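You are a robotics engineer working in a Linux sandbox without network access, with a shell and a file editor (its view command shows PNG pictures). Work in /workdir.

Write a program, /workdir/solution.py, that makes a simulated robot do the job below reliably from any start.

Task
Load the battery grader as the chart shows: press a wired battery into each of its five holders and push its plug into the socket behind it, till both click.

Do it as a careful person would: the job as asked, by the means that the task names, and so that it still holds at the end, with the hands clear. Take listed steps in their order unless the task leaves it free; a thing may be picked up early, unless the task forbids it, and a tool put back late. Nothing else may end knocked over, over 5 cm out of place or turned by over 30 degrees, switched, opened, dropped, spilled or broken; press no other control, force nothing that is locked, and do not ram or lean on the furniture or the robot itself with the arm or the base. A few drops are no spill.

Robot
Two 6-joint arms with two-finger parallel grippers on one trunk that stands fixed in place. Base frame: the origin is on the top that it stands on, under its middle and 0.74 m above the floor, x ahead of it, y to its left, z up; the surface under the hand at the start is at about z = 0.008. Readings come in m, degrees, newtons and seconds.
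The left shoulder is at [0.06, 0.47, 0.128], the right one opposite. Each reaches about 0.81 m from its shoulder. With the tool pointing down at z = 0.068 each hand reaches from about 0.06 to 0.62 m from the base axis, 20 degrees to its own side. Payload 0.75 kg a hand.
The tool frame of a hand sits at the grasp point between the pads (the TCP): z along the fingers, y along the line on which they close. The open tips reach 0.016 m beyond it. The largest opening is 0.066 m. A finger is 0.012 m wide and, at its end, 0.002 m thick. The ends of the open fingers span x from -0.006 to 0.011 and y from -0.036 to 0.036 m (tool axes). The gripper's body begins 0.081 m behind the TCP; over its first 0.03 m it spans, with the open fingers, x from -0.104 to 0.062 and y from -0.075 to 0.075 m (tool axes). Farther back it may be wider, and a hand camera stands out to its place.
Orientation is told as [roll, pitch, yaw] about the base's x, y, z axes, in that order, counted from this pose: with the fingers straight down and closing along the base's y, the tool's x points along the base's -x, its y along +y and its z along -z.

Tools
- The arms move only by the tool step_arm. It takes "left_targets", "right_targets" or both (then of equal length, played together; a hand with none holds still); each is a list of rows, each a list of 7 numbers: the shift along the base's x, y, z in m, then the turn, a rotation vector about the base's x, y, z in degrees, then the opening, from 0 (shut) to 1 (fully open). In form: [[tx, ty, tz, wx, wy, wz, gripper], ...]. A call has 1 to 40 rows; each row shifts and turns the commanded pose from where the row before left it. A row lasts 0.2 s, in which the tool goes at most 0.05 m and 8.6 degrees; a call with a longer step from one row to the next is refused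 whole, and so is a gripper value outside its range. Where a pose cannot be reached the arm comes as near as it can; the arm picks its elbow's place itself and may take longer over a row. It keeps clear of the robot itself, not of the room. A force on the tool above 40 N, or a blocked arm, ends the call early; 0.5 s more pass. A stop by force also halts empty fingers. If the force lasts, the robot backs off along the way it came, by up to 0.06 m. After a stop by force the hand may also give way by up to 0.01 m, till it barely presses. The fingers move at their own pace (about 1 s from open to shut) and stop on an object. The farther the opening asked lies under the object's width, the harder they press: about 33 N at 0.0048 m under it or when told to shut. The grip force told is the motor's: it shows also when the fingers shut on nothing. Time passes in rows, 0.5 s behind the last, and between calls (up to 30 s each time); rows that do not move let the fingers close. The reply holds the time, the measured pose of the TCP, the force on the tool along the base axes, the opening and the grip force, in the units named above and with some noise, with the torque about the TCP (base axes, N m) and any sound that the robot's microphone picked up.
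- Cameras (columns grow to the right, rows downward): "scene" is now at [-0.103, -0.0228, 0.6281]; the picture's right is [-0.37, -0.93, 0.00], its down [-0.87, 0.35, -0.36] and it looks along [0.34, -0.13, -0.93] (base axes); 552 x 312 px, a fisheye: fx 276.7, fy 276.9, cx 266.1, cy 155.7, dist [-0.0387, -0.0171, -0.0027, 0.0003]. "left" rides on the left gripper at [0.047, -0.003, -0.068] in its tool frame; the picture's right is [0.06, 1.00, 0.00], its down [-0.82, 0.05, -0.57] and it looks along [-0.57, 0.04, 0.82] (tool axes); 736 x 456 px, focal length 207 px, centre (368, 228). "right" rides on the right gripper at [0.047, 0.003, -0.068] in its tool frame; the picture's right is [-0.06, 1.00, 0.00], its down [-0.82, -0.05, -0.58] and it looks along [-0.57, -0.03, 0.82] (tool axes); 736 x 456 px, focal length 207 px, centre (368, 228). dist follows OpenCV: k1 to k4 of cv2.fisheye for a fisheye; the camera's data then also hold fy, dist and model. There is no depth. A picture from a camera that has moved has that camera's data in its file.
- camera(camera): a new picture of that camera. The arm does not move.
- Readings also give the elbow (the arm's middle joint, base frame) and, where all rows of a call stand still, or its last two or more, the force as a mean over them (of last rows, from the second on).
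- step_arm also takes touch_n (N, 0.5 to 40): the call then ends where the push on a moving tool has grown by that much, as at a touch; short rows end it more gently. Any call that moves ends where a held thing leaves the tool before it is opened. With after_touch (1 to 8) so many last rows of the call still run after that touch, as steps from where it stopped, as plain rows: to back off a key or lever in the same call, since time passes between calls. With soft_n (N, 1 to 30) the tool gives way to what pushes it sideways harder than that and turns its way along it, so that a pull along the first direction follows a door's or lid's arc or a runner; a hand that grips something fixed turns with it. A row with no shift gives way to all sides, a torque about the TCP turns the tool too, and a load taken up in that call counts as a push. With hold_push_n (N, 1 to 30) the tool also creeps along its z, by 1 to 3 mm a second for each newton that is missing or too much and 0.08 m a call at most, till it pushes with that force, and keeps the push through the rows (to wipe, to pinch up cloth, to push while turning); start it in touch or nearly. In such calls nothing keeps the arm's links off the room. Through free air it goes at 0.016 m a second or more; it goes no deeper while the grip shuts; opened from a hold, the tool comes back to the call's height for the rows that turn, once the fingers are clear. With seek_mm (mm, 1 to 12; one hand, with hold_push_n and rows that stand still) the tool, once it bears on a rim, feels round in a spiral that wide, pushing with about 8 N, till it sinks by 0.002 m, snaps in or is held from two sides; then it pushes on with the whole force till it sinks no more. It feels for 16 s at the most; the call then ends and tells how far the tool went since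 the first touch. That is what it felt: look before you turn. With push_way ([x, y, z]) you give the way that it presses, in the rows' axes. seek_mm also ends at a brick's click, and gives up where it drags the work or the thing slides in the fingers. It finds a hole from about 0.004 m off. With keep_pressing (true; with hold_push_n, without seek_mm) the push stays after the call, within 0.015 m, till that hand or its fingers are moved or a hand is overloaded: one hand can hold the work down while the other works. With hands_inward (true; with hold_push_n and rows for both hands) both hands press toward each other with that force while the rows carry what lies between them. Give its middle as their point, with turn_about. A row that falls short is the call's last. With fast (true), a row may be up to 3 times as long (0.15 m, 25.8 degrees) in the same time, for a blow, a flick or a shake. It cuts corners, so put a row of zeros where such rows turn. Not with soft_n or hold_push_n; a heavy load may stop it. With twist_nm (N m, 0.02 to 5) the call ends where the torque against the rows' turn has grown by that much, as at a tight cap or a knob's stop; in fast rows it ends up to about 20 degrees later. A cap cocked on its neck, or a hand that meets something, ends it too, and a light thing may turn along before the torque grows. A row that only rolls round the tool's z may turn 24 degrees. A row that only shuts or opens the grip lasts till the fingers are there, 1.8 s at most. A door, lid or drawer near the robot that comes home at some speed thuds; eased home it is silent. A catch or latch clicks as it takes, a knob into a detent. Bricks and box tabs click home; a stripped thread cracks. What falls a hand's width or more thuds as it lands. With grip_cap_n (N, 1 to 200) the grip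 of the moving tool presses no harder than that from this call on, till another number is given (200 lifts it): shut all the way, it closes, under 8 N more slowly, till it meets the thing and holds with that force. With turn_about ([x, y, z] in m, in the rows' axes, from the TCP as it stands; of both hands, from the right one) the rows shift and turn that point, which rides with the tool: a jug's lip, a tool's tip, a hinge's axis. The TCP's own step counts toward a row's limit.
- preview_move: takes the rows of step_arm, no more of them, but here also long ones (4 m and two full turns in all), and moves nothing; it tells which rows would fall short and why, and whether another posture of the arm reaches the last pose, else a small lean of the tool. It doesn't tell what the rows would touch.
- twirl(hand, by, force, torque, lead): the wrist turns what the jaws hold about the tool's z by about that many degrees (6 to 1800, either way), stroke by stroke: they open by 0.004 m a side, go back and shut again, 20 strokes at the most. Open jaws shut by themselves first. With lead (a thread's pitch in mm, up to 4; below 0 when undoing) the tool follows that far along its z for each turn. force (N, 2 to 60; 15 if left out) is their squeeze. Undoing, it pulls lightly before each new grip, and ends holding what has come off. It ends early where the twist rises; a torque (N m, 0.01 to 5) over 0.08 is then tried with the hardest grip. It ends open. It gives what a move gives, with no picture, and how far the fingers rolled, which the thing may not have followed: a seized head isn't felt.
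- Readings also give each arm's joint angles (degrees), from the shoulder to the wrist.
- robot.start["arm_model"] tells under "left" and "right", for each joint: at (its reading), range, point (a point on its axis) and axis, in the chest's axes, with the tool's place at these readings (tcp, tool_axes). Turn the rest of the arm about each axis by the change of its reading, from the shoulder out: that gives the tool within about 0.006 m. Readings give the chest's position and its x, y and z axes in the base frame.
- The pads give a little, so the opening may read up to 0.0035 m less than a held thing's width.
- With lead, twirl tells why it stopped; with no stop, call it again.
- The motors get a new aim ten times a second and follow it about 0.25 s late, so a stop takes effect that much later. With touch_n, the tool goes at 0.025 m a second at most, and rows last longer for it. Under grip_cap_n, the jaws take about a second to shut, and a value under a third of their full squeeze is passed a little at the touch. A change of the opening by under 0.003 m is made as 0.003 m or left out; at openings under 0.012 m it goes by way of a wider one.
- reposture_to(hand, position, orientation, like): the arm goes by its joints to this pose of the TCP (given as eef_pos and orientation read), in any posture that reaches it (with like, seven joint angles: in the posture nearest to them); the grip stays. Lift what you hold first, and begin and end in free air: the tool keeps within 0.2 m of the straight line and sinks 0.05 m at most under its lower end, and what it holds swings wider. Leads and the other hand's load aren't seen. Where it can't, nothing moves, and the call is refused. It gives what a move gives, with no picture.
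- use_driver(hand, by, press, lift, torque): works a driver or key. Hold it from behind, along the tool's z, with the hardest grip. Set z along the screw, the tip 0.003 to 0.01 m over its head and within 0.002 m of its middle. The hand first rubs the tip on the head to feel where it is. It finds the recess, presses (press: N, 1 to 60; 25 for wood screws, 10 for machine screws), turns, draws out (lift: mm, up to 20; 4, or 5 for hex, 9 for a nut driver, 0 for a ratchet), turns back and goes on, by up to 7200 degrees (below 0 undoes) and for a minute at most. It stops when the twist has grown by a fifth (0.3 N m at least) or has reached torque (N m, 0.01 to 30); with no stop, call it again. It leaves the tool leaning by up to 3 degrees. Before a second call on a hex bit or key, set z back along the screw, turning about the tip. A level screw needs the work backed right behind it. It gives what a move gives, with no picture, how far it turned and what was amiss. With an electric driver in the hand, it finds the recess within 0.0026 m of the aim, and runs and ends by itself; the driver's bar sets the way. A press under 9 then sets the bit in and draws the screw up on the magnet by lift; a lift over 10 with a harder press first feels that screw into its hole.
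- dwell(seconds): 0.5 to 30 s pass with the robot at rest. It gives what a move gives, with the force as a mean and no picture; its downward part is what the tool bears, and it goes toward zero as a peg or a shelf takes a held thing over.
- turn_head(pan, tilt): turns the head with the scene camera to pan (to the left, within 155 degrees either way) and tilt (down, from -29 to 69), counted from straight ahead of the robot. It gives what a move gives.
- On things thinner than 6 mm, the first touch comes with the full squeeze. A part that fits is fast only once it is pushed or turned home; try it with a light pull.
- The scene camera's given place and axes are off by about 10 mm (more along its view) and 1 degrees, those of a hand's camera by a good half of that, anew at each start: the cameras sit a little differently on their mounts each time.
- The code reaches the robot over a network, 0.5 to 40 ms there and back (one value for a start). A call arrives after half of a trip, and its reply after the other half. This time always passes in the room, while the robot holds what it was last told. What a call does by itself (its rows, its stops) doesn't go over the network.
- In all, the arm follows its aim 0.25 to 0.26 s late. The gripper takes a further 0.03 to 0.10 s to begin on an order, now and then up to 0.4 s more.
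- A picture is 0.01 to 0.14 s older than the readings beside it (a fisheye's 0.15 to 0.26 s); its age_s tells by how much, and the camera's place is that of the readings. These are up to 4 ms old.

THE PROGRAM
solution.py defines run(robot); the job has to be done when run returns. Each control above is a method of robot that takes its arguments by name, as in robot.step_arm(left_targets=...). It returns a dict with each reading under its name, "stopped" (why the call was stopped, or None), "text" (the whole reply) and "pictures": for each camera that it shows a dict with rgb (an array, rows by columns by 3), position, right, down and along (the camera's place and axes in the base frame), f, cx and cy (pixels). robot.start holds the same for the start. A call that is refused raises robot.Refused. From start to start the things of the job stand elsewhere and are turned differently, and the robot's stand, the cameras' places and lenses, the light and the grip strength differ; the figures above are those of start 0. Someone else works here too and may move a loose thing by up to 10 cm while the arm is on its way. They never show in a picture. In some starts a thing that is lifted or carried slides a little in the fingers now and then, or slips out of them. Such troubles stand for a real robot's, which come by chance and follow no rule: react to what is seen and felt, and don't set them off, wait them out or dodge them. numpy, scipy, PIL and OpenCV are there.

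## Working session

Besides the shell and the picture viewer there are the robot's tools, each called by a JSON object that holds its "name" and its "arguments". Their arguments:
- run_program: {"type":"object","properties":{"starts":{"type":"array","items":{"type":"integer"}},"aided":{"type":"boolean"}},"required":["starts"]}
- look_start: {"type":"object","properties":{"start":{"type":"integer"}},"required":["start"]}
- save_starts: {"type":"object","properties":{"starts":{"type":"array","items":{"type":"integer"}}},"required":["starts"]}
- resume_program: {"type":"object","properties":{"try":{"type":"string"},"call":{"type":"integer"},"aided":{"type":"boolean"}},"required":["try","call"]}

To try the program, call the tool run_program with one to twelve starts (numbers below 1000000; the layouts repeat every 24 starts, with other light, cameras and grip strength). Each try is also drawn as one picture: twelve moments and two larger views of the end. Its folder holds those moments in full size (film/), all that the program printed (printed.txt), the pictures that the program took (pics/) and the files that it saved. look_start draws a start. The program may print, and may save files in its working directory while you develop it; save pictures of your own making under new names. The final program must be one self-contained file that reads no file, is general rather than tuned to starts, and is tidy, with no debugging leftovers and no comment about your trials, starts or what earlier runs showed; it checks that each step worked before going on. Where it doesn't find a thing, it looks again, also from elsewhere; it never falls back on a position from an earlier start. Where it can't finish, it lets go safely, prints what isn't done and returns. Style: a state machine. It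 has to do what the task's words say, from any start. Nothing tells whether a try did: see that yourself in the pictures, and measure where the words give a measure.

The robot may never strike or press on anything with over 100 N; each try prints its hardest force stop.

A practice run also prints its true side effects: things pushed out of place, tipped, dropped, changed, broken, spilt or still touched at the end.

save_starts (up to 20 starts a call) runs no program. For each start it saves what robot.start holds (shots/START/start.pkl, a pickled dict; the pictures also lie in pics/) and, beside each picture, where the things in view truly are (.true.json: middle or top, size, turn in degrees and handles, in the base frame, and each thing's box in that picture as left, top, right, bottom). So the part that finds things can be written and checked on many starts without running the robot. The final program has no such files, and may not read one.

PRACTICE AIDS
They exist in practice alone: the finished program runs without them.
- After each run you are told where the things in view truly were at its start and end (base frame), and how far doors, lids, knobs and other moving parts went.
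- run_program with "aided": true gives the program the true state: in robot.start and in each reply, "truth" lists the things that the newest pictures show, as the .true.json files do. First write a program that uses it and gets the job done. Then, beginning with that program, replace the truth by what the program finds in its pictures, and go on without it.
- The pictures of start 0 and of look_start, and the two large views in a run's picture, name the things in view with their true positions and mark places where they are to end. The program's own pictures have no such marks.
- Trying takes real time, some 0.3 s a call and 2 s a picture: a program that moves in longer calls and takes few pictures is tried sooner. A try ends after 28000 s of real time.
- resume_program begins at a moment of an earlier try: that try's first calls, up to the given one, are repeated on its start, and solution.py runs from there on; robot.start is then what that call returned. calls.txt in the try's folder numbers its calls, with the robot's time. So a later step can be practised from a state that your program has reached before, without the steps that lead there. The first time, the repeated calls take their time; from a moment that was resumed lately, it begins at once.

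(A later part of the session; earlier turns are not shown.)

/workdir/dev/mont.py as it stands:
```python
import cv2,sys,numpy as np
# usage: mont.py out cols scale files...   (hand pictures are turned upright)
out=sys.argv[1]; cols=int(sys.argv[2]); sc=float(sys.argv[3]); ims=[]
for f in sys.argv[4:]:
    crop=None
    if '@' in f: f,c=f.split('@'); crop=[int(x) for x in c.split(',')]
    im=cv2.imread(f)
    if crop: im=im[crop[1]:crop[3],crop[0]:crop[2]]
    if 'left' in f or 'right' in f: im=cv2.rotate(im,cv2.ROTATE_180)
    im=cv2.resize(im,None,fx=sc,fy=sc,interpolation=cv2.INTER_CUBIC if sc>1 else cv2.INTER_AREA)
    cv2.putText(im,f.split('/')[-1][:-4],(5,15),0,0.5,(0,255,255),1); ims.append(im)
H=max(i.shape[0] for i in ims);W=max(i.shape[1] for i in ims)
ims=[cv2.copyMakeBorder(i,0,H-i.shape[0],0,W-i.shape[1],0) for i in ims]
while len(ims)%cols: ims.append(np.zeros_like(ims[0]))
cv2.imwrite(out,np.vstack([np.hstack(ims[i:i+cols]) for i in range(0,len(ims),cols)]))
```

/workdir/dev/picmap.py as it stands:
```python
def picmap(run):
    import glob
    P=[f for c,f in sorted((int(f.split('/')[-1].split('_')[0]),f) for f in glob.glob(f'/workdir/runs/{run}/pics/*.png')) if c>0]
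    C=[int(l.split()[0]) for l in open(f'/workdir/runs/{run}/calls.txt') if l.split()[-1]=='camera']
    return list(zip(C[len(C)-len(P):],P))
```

```bash
cd /workdir; sed -n 290,615p src/e_job.py
```

```text
            note("lead", len(views), round(score, 2), unseen.sum(), apply(inv(cell), lead[-1]).round(3))
            if index is None or score > 0.2 and unseen.sum() < 3:
                return traces
            views += self.look_at(lead[unseen].mean(axis=0) if unseen.sum() >= 3 and score > 0 else lead[index], STEEP)

    def see_held_cell(self):
        """Find how the battery now lies in the hand."""
        hand = self.hand
        need(self.holds(CELL_GRIP), "the battery has slipped out")
        view = hand.look()
        hand.find_grader(view)
        spread = [1e-4, 3 * DEG, 1.5 * DEG, 0.005, 0.001, 0.003]
        fits = [Fit(view, cell_outline, hand.mount, self.held @ pose(None, (x, 0, 0)), spread, (12, 6, 3, 2))
                for x in (0, -0.008, 0.008)]
        fit = max(fits, key=lambda fit: fit.count)
        note("held cell", pp(inv(self.held) @ fit.pose), [f.count for f in fits])
        need(fit.count >= 25, "the battery is not seen between the fingers")
        self.held = fit.pose

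    def see_held_plug(self):
        """A fit of the plug in the hand."""
        hand = self.hand
        need(self.holds(PLUG_GRIP), "the plug has slipped out")
        view = hand.look()
        hand.find_grader(view)
        fit = fit_held_plug(view, hand.mount, self.held)
        note("held plug", pp(inv(self.held) @ fit.pose), np.bincount(fit.matched[:, 9].astype(int), minlength=5), "at", pp(inv(socket_pose(self.channel)) @ hand.tool() @ fit.pose))
        keep("held", hand.tool() @ fit.pose, [view])
        need(fit.count >= 9, "the plug is not seen between the fingers")
        return fit

    # Setting up.

    def find_grader(self):
        """Find the row of holders with the scene camera."""
        for hand in self.hands.values():
            self.park(hand)
        for pan in (0, 20, -20):
            view = self.scene(pan)
            row = find_holder_row(view, (0.28, 0), (0.3, 0.4))
            if row is not None:
                self.scene_fix = righted(view.told, row) @ inv(view.told)
                for hand in self.hands.values():
                    hand.stand = inv(flat_pose((*row[0], 0), row[1]))
                return State.CALIBRATE
        raise Setback("the grader is not in sight")

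    def calibrate(self):
        """Let each hand find its camera's mount from its fingers, and its true pose from the grader."""
        for hand in self.hands.values():
            side = SIDES[hand.side]
            self.take(hand)
            pictures = [View(self.robot.start["pictures"][hand.side])]
            for x, y, z in ((0.0, 0.10, 0.18), (-0.04, 0.06, 0.21), (0.035, 0.13, 0.20), (-0.08, 0.08, 0.24)):
                hand.move(hand.leaning(tip_pose((x, side * y, z)), (0, 0, HOLDER_Z)))
                pictures.append(hand.look())
                if not any(hand.find_mount(view) for view in pictures):
                    continue
                view = pictures[-1]
                view.camera = hand.tool() @ hand.mount
                row = find_holder_row(view, (0, 0), (0.12, 0.25))
                if row is not None and hand.find_grader(view, righted(view.camera, row), (8, 5, 3, 2)):
                    break
            else:
                raise Setback(f"the {hand.side} camera does not find the grader")
            for place, yaw, tilt in CALIBRATION:
                if hand.move(hand.leaning(tip_pose(np.multiply(place, (1, side, 1)), side * yaw, tilt))):
                    hand.find_grader(hand.look(), reaches=(12, 6, 3, 2))
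        return State.PLAN

    def plan(self):
        """Set the next goal: the batteries, then the plugs, and last a look at each channel.

        The plugs of curled leads come first, from the top down.
        """
        self.held = None
        channels = [channel for channel in CHANNELS if channel in self.seated and self.failures[channel] < TRIES]
        unplugged = [channel for channel in channels if channel not in self.plugged]
        unchecked = [channel for channel in channels if channel not in self.checked]
        if len(self.seated) < len(CHANNELS) and self.failures["battery"] < 2 * TRIES:
            self.goal, self.checked = "battery", set()
            return State.SURVEY
        if unplugged:
            stack = {channel: rank * battery.curled() for rank, (channel, battery) in enumerate(self.seated.items(), 1)}
            self.goal = min(unplugged, key=lambda channel: (self.failures[channel] // 3, -stack[channel]))
            self.checked = set()
        elif unchecked:
            self.goal = min(unchecked)
        else:
            return State.FINISH
        return State.CHECK_CELL

    # The batteries.

    def survey(self):
        """Find the loose batteries; what is known of one that has not moved is kept."""
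        for hand in self.hands.values():
            self.park(hand)
        spots = []
        for pan in (0, 35, -35):
            if len(spots) + len(self.seated) < len(CHANNELS):
                view = self.scene(pan)
                view.camera = self.scene_fix @ view.told
                spots += self.new_spots(view, spots)
        for side, x, y in [(side, x, y) for side in SIDES for x in (-0.1, 0.1) for y in (0.1, 0.35)]:
            if not spots or self.failures["battery"] > 2 and len(spots) + len(self.seated) < len(CHANNELS):
                self.take(self.hands[side])
                for view in self.look_at((x, SIDES[side] * y, 0), ((0, 0, 0.22, 0, 0),)):
                    spots += self.new_spots(view, spots)
        need(spots, "no loose battery is in sight")
        self.loose = [next((known for known in self.loose if known.lies_at(spot)), None)
                      or Battery(spot, self.hands_for(spot)[0].side) for spot in spots]
        return State.INSPECT

    def inspect(self):
        """Find each new battery's pose, the end from which its lead leaves, and the lead."""
        for battery in sorted(self.loose, key=lambda battery: battery.spot[1, 3]):
            if battery.inspected:
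                continue
            self.take(self.hands[battery.side])
            heights = (CELL_R, 0.025, TOP_Z + CELL_R) if ground(battery.spot[:3, 3], 0.04) else (CELL_R,)
            views = self.look_at(battery.spot[:3, 3], HIGH + STEEP)
            cells = (self.see_cell(view, battery.spot, 0.05, heights) for view in views[::-1])
            cell = next((cell for cell in cells if cell is not None), None)
            if cell is None or any(distance(cell, seat_pose(channel)) < 0.008 for channel in self.seated):
                continue
            ends = cell, reversed_pose(cell)
            odds = [root_odds(views, end) for end in ends]
            note("cell", pp(cell), np.round(odds, 2))
            if max(odds) > max(min(odds), 0) + 0.15:
                battery.pose = ends[np.argmax(odds)]
                battery.lead, score = self.follow_lead(views, battery.pose)[0]
                battery.pieces, battery.inspected = lone_pieces(views, battery.lead), score > 0.15
                battery.towed = any(distance(cell, spot) < 0.05 for spot in self.towed_to)
                keep("table", battery.pose, views)
        return State.CHOOSE

    def holders_for_curled(self, batteries, free):
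        """For each battery with a curled lead a holder, such that the plugs lie in the open and no leads cross."""
        def cost(battery, channel):
            place = apply(seat_pose(channel), battery.tail())
            crowd = sum(ground(place, margin) > PLATE_Z for margin in (0.01, 0.02, 0.03, 0.04, 0.05))
            return crowd + 3 * self.failures["holder", channel]

        curled = sorted(filter(Battery.curled, batteries), key=lambda battery: -battery.tail()[1])[:len(free)]
        holders = []
        for battery in curled:
            left = (channel for channel in free if channel not in holders)
            holders.append(min(left, key=lambda channel: cost(battery, channel)))
        return dict(zip(curled, sorted(holders)))

    def troubles_at(self, battery):
        return sum(distance(battery.pose, spot) < 0.02 for spot in self.bad_spots)

    def choose(self):
        """Choose the next battery and its holder: from the top down, from the middle out, curled leads last."""
        known = [battery for battery in self.loose if battery.lead is not None]
        if not known:
            self.loose = []
            raise Setback("no loose battery and its lead can be made out")
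        covers = {one: sum(one.lies_under(two) for two in known if two is not one) for one in known}
        battery = min(known, key=lambda one: (self.troubles_at(one), covers[one], one.curled(), abs(one.pose[1, 3])))
        mates = [other for other in known if other.side == battery.side]
        inward = sorted(CHANNELS)[::SIDES[battery.side]]
        free = [channel for channel in inward if channel not in self.seated][:len(mates)]
        kept = self.holders_for_curled(mates, free)
        inmost = min(free[::-1], key=lambda channel: (channel in kept.values(), self.failures["holder", channel] // 3))
        self.channel = kept.get(battery, inmost)
        self.battery = battery
        self.loose.remove(battery)
        self.take(self.hands[battery.side])
        note("chose", pp(battery.pose), battery.tail().round(3), "->", self.channel, [(i, j) for i, a in enumerate(known) for j, b in enumerate(known) if a is not b and a.lies_under(b)])
        self.bad_spots.append(battery.pose)
        tries = self.troubles_at(battery)
        return State.FETCH if tries % 3 == 0 or battery.tucked() and tries < 3 else State.PICK_CELL

    def open_strip(self):
        """The near end of a strip of bench that is clear of the grader, the robot, the chart and other batteries."""
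        hand = self.hand
        others = [apply(other.spot, np.outer((-1, 0, 1), CELL_HALF * AHEAD)) for other in self.loose]
        others = np.vstack([np.empty((0, 3))] + others + [other.lead for other in self.loose if other.lead is not None])
        shoulder = apply(hand.stand, hand.chain.shoulder)[:2]

        def room(end):
            along, across = (others[:, :2] - end).T
            free = np.min(np.abs(across[np.abs(along - 0.13) < 0.17]), initial=0.05)
            return min(free, np.linalg.norm(end - shoulder) - 0.18, abs(shoulder[1]) + 0.07 - abs(end[1]))

        return max((np.array([x, SIDES[hand.side] * y]) for x, least in ((-0.09, 0.26), (0.04, 0.35))
                    for y in np.arange(least, 0.44, 0.02)), key=room)

    def fetch(self):
        """Lift a battery by its lead, which pulls that straight, and lay it out on open bench."""
        need(self.channel not in self.plugged, "a battery whose plug is in cannot be taken")
        hand, lead = self.hand, self.battery.lead
        x, y = self.open_strip()

        def routes(tool, _):
            start, angles = apply(tool, TIP), tool_angles(tool)
            for share in (1, 0.5, 0):
                lift = [tip_pose((*(start + min(t, share) * (lead[0] - start))[:2], z),
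                                 *(angles + t * ((0, 35 * DEG, 0) - angles)))
                        for t, z in ((0, start[2] + 0.02), (0.5, 0.11), (1, 0.16), (1, TOWING[0][1]))]
                yield lift + [tip_pose((x + ahead, y, z), 0, min(3 * z, 35 * DEG)) for ahead, z in TOWING]

        route = self.pinch_lead([hand], self.battery.pieces, routes)
        need(hand.move(*route, pace=0.012), "the battery is caught")
        self.failures["battery"] += 1
        self.towed_to.append(pose(None, (x + 0.11, y, 0)))
        self.release(0.024)
        return State.SURVEY

    def holding(self, cell, held):
        """The tool pose that has the battery at `cell`, rolled about its axis as far as the reach demands."""
        tools = [cell @ pose(rot((-SIDES[self.hand.side] * roll * DEG, 0, 0))) @ inv(held) for roll in range(0, 45, 3)]
        return next((tool for tool in tools if self.hand.stretch(tool) < 0.95), tools[-1])

    def laying_path(self, grasp, held):
        """Tool poses that lift a battery till its lead hangs free, set its plug on the grader and end over the holder.

        A battery whose plug is in already stays low.
        """
        seat = seat_pose(self.channel)
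        path = [self.holding(pitched(shifted(seat, x=x, z=z), pitch * DEG), held) for x, z, pitch in LAYING]
        return [shifted(grasp, z=0.04)] + path[-2:] if self.channel in self.plugged else [shifted(grasp, z=LIFT)] + path

    def pick_cell(self):
        """Take the chosen battery by its sides, looking at it again on the way down."""
        hand, cell = self.hand, self.battery.pose
        self.rise(hand)
        hand.opening = 0.04
        for roll, tilt in product((0, 20, -20), (15, 25, 5, -10)):
            hold = tip_pose(CELL_HOLD, 0, tilt * DEG, roll * DEG)
            grasp, held = cell @ hold, squared(inv(hold))
            home = self.holding(seat_pose(self.channel), held)
            path = [shifted(grasp, z=0.12), grasp, *self.laying_path(grasp, held), home]
            if is_clear(shifted(grasp, z=0.015), 0.03) and hand.reaches(*path):
                break
        else:
            return State.FETCH
        need(hand.move(shifted(grasp, z=0.12), shifted(grasp, z=0.04)), "the way to the battery is blocked")
        for opening in (0.034, 0.028):
            seen = self.see_cell(hand.look(), cell, 0.02, (cell[2, 3],))
            need(seen is not None and distance(seen, cell) < 0.02 and seen[:3, 0] @ cell[:3, 0] > 0.95,
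                 "the battery is no longer where it was")
            cell, hand.opening = seen, opening
            hand.settle(shifted(cell @ hold, z=0.02), 1.5 * MM, 3)
        self.take_hold(cell @ hold, CELL_GRIP)
        self.held = squared(inv(hand.tool()) @ cell)
        return State.CARRY_CELL

    def carry_cell(self):
        """Bring the battery over its holder, its lead toward the socket."""
        hand = self.hand
        path = self.laying_path(hand.tool(), self.held)
        for poses, pace in ((path[:1], 0.012), (path[1:2], 0.025), (path[2:], 0.015)):
            need(hand.move(*poses, pace=pace), "the way to the holder is blocked")
            need(self.holds(CELL_GRIP), "the battery has slipped out")
        return State.PRESS_CELL

    def press_cell(self):
        """Line the battery up as it now lies in the fingers, and press it in till it clicks."""
        hand, seat = self.hand, shifted(seat_pose(self.channel), x=0.5 * MM)  # the arm swings back as it presses
        self.see_held_cell()
        hand.move(shifted(self.holding(seat, self.held), z=0.024), pace=0.015)
        self.see_held_cell()
        target, middle = self.holding(seat, self.held), self.held[:3, 3]
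        need(hand.approach(shifted(target, z=0.012), middle, DOWN, 0.008), "the battery does not get over its holder")
        if not hand.press(target, middle, DOWN, CELL_FORCES):
            self.failures["holder", self.channel] += 1
            hand.move(shifted(target, z=0.03), pace=0.015)
            self.see_held_cell()
            raise Setback("the battery did not click into its holder")
        self.seated[self.channel] = self.battery
        self.failures["battery"] = 0
        self.release(0.03)
        return State.PLAN

    def check_cell(self):
        """See from both sides that a battery is still in its holder, and down at both ends.

        It has some leeway until its plug is in, since it may still have to be rolled.
        """
        self.channel = self.goal
        seat = seat_pose(self.channel)
        self.take(self.hands_for(seat)[0])
        self.views = self.look_at(seat[:3, 3], SIDELONG)
        need(self.views, "the holder cannot be looked at")
        spread = [1e-4, 10 * DEG, 0.3 * DEG, 2 * MM, 0.2 * MM, 5 * MM]
        fits = [Fit(view, cell_outline, view.camera, seat, spread, (12, 6, 3, 2)) for view in self.views]
        information = sum(fit.information for fit in fits)
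        cell = nudged(seat, np.linalg.solve(information, sum(fit.information @ fit.step for fit in fits)))
        rises = cell[2, 3] - seat[2, 3] + cell[2, 0] * np.array([-CELL_HALF, CELL_HALF])
        note("seat", self.channel, (rises / MM).round(1), [(fit.count, round(view.camera[1, 3] - seat[1, 3], 3), (fit.step[5] / MM + fit.step[1] * np.array([32.5, -32.5])).round(1).tolist()) for fit, view in zip(fits, self.views)])
        if max(fit.count for fit in fits) < 26 or distance(cell, seat) > 4 * MM:
            del self.seated[self.channel]
            raise Setback("the battery has left its holder")
        if np.any(rises > SEAT_TOLERANCE + 2 * MM * (self.channel not in self.plugged)):
            return State.RESEAT_CELL
        return State.CHECK_PLUG if self.channel in self.plugged else State.FIND_PLUG

    def roll_and_press(self, angle):
        """Roll a battery in its holder by an angle, or as far as one stroke reaches, and press it down."""
        seat = seat_pose(self.channel)
        hand, hold = self.hands_for(seat)[0], tip_pose((0.002, 0, -0.001), 0, 22 * DEG)
        rolls = [roll for roll in np.arange(-21, 22, 3) * DEG if hand.stretch(rolled(seat, roll) @ hold) < 0.96]
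        rolls = sorted(rolls, key=abs)[:round(abs(angle) / (3 * DEG)) + 1]
        tools = [rolled(seat, roll) @ hold for roll in sorted(rolls, key=lambda roll: angle * roll)]
        note("roll", round(angle / DEG), len(tools))
        if tools and self.come_near(hand, tools[0], 0.025, tools[1:]):
            hand.find_grader(hand.look())
            self.take_hold(tools[0], CELL_GRIP)
            hand.move(*tools[1::2], tools[-1])
            self.press_home(RESEATING_FORCES)
            self.release(0.025)

    # The plugs.

    def swing(self, tool, point, length, end):
        """Tool poses that lift a held point of the lead, unwind it over the lead's root, and lay it out to `end`.

        A lead that strays into the lanes of others goes high, over their leads.
        """
        root = apply(seat_pose(self.channel), CELL_HALF * AHEAD)
        start, ways = apply(tool, point) - root, np.diff(self.lead[:int(length / LEAD_STEP):3], axis=0)
        angles, final = tool_angles(tool), tool_angles(end)
```

```bash
cd /workdir; ls runs/098_start480012 | head -20; cat runs/098_start480012/printed.txt; cat dev/pc.py; cat dev/x_dev.py; cat dev/drv.py; cat dev/mk.sh
```

```text
calls.txt
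film
film.png
pics
printed.txt
solution.py
Not done: CH 5 is not plugged in.
# usage: pc.py run cols scale crop call call ... : the program's pictures taken at or just after these calls
import sys,glob,subprocess
run,cols,sc,crop=sys.argv[1:5]
exec(open('/workdir/dev/picmap.py').read()); P=picmap(run)
fs=[next(p for c,p in P if c>=int(n)) for n in sys.argv[5:]]
subprocess.run(['python3','/workdir/dev/mont.py','/tmp/m.png',cols,sc]+[f+('' if crop=='-' else '@'+crop) for f in fs])
import pickle,traceback,base64,zlib,time
np.set_printoptions(suppress=True,precision=4,linewidth=170)
class Logged:
    """dev: counts every call"""
    def __init__(s,robot,n=0): s.r=robot; s.start=robot.start; s.Refused=robot.Refused; s.n=n; s.last=robot.start; s.truth={}
    def __getattr__(s,name):
        f=getattr(s.r,name)
        def call(**k):
            out=f(**k); s.n+=1; s.last=out
            if name=='preview_move' and 'every row' not in out['text']: print('   preview',out['text'][:150])
            if name=='step_arm' and (out['stopped'] or 'out of reach' in out['text'] or 'heard' in out['text']):
                print('   [%d]'%s.n,[l[:160] for l in out['text'].split('\n') if l.startswith(('heard','stopped')) or 'out of reach' in l])
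            return out
        return call
def show(h,tag=''):
    T=h.tool(); print('  ',tag,h.side,'tip',(h.tip()/MM).round(1),'rot',(rotvec(T[:3,:3]@np.diag([-1.,1,-1]))/DEG).round(1),'F',h.force().round(1),'w',h.value('width'),'g',h.value('grasp_force'),'n',h.robot.n)
def pp(P): return '%s %s'%((P[:3,3]/MM).round(1),Rotation.from_matrix(P[:3,:3]).as_euler('ZYX',degrees=True).round(1))
def truth(h,name):
    return [dict(t,w=apply(h.stand,t['centre'])) for t in h.robot.last.get('truth',[]) if name in t['name']]
def packed(v,h): return dict(camera=v.camera,jpg=cv2.imencode('.jpg',v.rgb.astype(np.uint8),[1,98,cv2.IMWRITE_JPEG_SAMPLING_FACTOR,cv2.IMWRITE_JPEG_SAMPLING_FACTOR_444])[1].tobytes(),focal=v.focal,centre=v.centre,tool=h.tool(),width=h.value('width'),mount=h.mount,side=h.side,stand=h.stand,n=h.robot.n,truth=h.robot.last.get('truth'))
def near_truth(h,name,p):
    T=[t for t in truth(h,name) if np.linalg.norm(t['w']-p)<0.03]
    return min(T,key=lambda t:np.linalg.norm(t['w']-p)) if T else None
def trail(h,target,point,way,force):
    p=apply(h.tool(),point); out='%d:(%.1f %.1f %.1f|%.0f)'%(force@way,*((p-apply(target,point))/MM),-h.force()@way)
    t=near_truth(h,'wired battery',p) if way[2] else None
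    return out+('[%.1f %.1f %.1f]'%tuple((t['w']-apply(target,point))/MM) if t else '')
import copy
NSB=[0]; DATA=[]; JOB=None; SAVED={}; TRAIL=[]; STOP=None
LOG=open('log.txt','w'); _print=print
def print(*a):
    _print(*a,file=LOG); LOG.flush()
    if isinstance(a[0],str) and a[0].split(':')[0] in State.__members__ and ':' in a[0]:
        NSB[0]+=1; show(JOB.hand)
        if NSB[0]<=10: _print('SETBACK',JOB.robot.n,JOB.channel,*a)
    if isinstance(a[0],str) and a[0].startswith('Not done'): _print(*a)
def note(*a): print('   ',*a)
KEEP=('held','pinched','home','pregrasp','plug')
def keep(tag,P,views):
    if tag in KEEP: DATA.append((tag,P,[packed(v,JOB.hand) for v in views]))
def frozen(job,state):
    d={k:v for k,v in job.__dict__.items() if k not in('robot','hands','hand','loose','seated','battery','views')}
    N=lambda b:dict(b.__dict__); d['bats']=([N(b) for b in job.loose],{k:N(b) for k,b in job.seated.items()},job.battery and N(job.battery))
    hs={}
    for s,h in job.hands.items():
        e={k:v for k,v in h.__dict__.items() if k not in('robot','chain','slack','last_fit')}
        e['reply']={k:v for k,v in h.reply.items() if k not in('pictures','truth')}
        hs[s]=(e,copy.deepcopy(h.chain.__dict__),copy.deepcopy(h.slack.__dict__))
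    return pickle.dumps((state.name,d,hs,job.hand.side))
def thawed(robot,blob):
    name,d,hs,side=pickle.loads(blob); job=Job(robot); lo,se,ba=d.pop('bats'); job.__dict__.update(d); job.hands={}
    def B(e): b=Battery(e['spot'],e['side']); b.__dict__.update(e); return b
    job.loose=[B(e) for e in lo]; job.seated={k:B(e) for k,e in se.items()}; job.battery=ba and B(ba)
    for s,(e,c,k) in hs.items():
        h=Hand.__new__(Hand); h.__dict__.update(e); h.robot=robot; h.chain=Chain.__new__(Chain); h.chain.__dict__.update(c); h.slack=Slack(); h.slack.__dict__.update(k); job.hands[s]=h
    job.hand=job.hands[side]; return job,State[name]
def run(robot):
    global JOB
    if 'RESUME' in globals():
        Hand.__init__=lambda s,*a:None
        JOB,state=thawed(Logged(robot,RESUME[0]),zlib.decompress(base64.b64decode(RESUME[1])))
    else: JOB,state=Job(Logged(robot)),State.FIND_GRADER
    job=JOB
    try:
        while state:
            print(state.name,job.robot.n,job.hand.side,job.channel); SAVED[job.robot.n]=frozen(job,state)
            if STOP and STOP(job,state): break
            state=job.step(state)
    finally: pickle.dump(DATA,open('data.pkl','wb')); pickle.dump(SAVED,open('states.pkl','wb')); _print('seated',sorted(job.seated),'plugged',job.plugged,'MB',__import__('resource').getrusage(0).ru_maxrss//1024)
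_relax=Hand.relax
def relax(s):
    if TRAIL: note(' '.join(TRAIL)); TRAIL.clear()
    _relax(s)
Hand.relax=relax
#!/bin/sh
cd /workdir; cat src/[a-e]_*.py "$@" > solution.py; python3 -m py_compile solution.py
```

```bash
cd /workdir; python3 dev/pc.py 098_start480012 3 0.8 - 345 351 360 369 378 390 398 404 413 425 432 444 && echo ok
```

```text
ok
```

View /tmp/m.png

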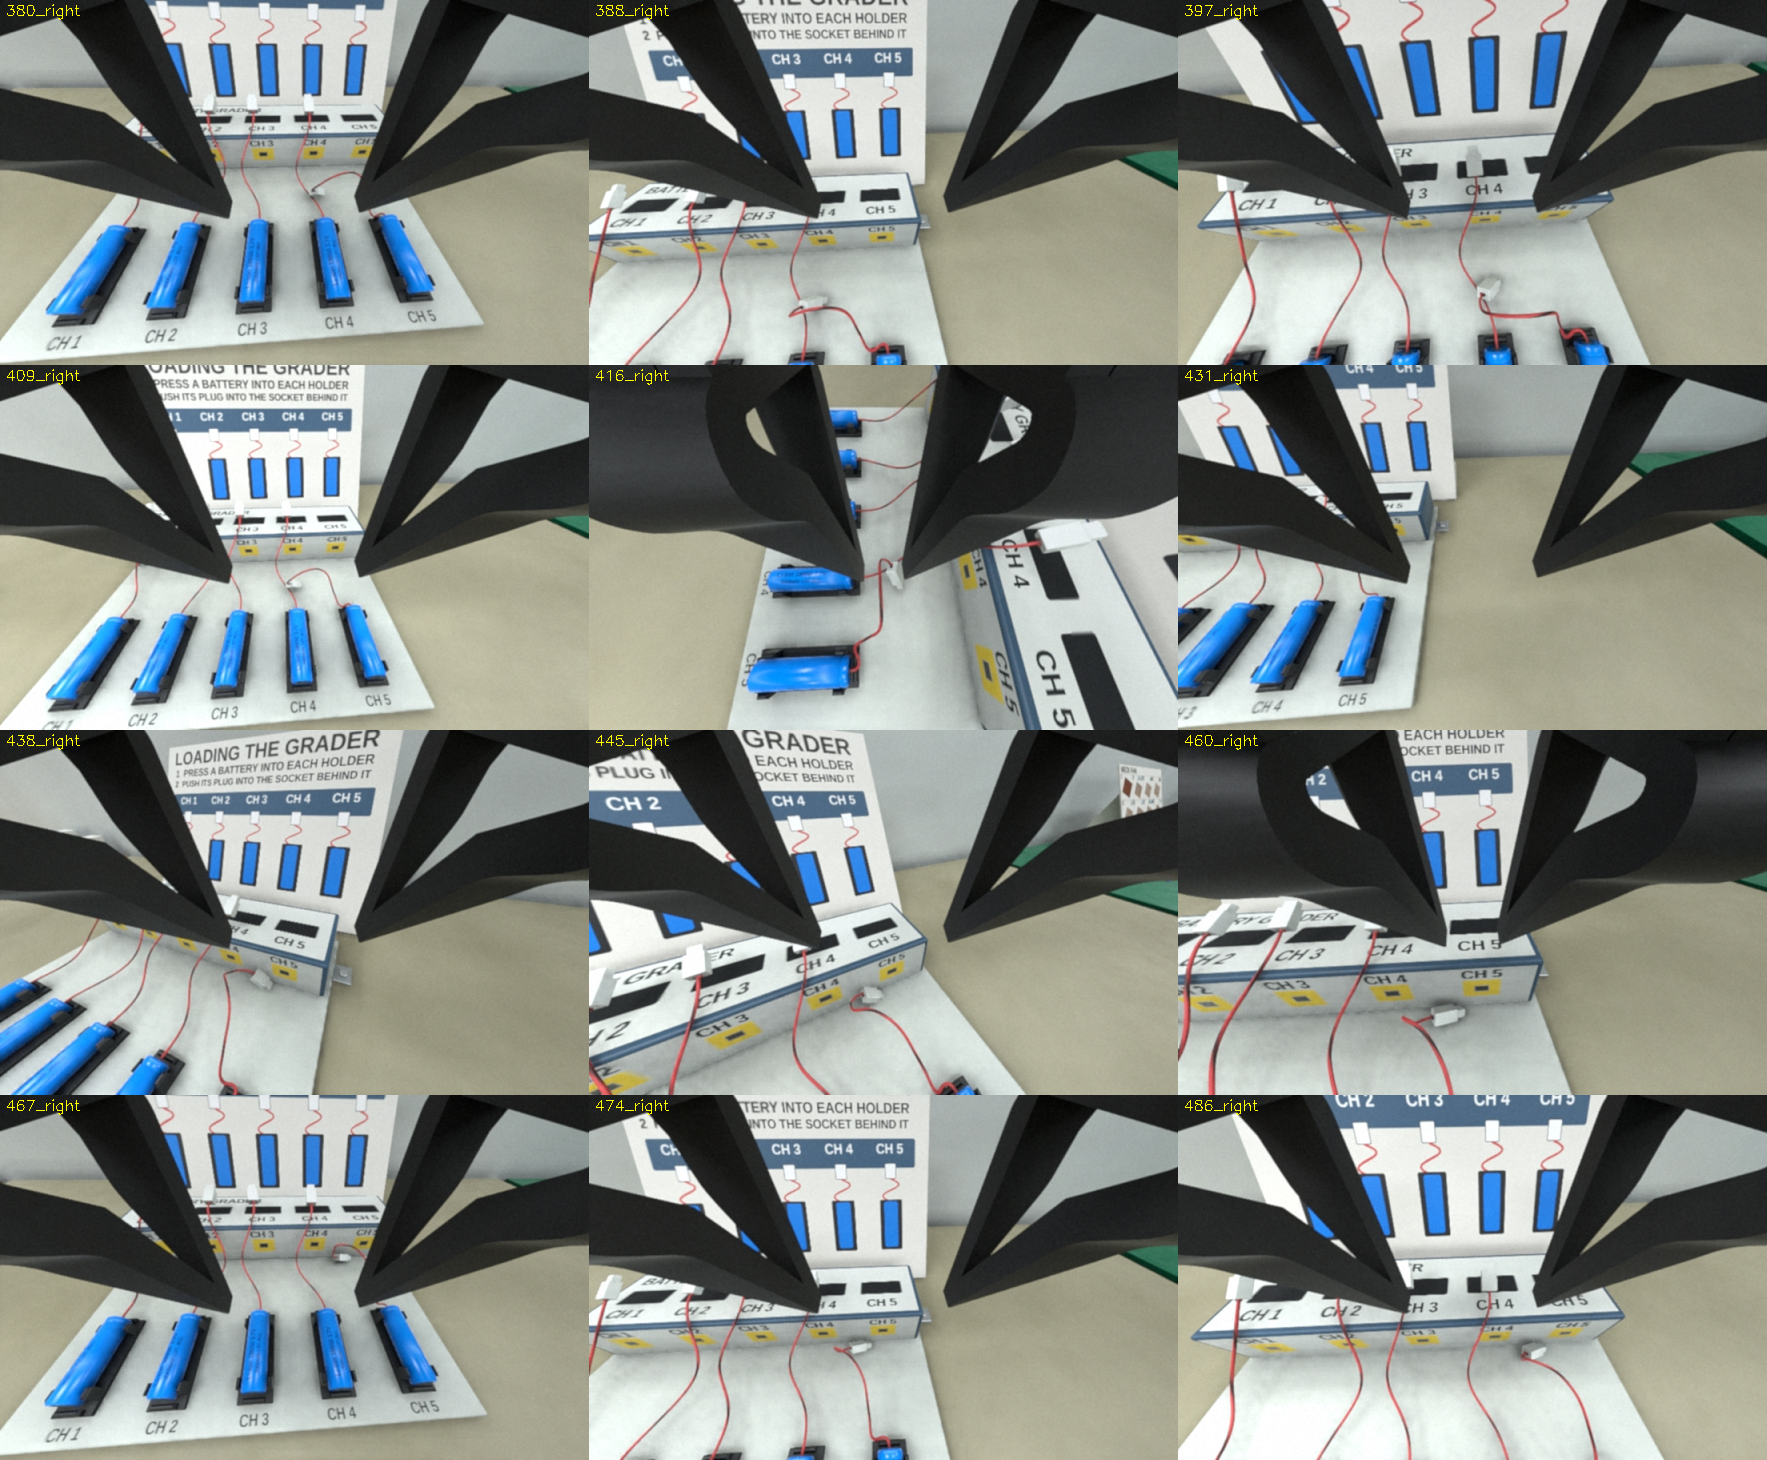

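```bash
cd /workdir; python3 dev/pc.py 098_start480012 3 0.8 - 408 418 448 459 490 502 533 543 563 573 597 606 && echo ok; sed -n 405,460p runs/098_start480012/calls.txt | cut -c1-220
```

```text
ok
405 456.0 s camera
406 463.5 s preview_move
407 465.4 s step_arm
408 466.3 s step_arm
409 466.3 s camera
410 467.2 s step_arm
411 468.2 s step_arm
412 469.1 s step_arm
413 470.4 s step_arm
414 473.3 s step_arm
415 475.8 s step_arm
416 476.9 s step_arm
417 478.2 s step_arm
418 479.4 s step_arm
419 479.4 s camera
420 480.4 s step_arm
421 480.4 s preview_move
422 482.1 s step_arm
423 482.1 s camera
424 482.2 s preview_move
425 484.3 s step_arm
426 484.3 s camera
427 485.4 s step_arm
428 485.4 s preview_move
429 487.4 s step_arm
430 487.4 s camera
431 487.4 s preview_move
432 489.1 s step_arm
433 489.1 s camera
434 489.2 s preview_move
435 490.9 s step_arm
436 490.9 s camera
437 497.8 s preview_move
438 499.5 s step_arm
439 499.5 s camera
440 499.6 s preview_move
441 500.9 s step_arm
442 500.9 s camera
443 500.9 s preview_move
444 502.2 s step_arm
445 502.2 s camera
446 514.1 s preview_move
447 517.0 s step_arm
448 518.3 s step_arm
449 518.3 s camera
450 519.2 s step_arm
451 520.2 s step_arm
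452 521.1 s step_arm
453 522.0 s step_arm
454 523.3 s step_arm
455 526.8 s step_arm
456 529.3 s step_arm
457 530.4 s step_arm
458 531.7 s step_arm
459 533.0 s step_arm
460 533.0 s camera
```

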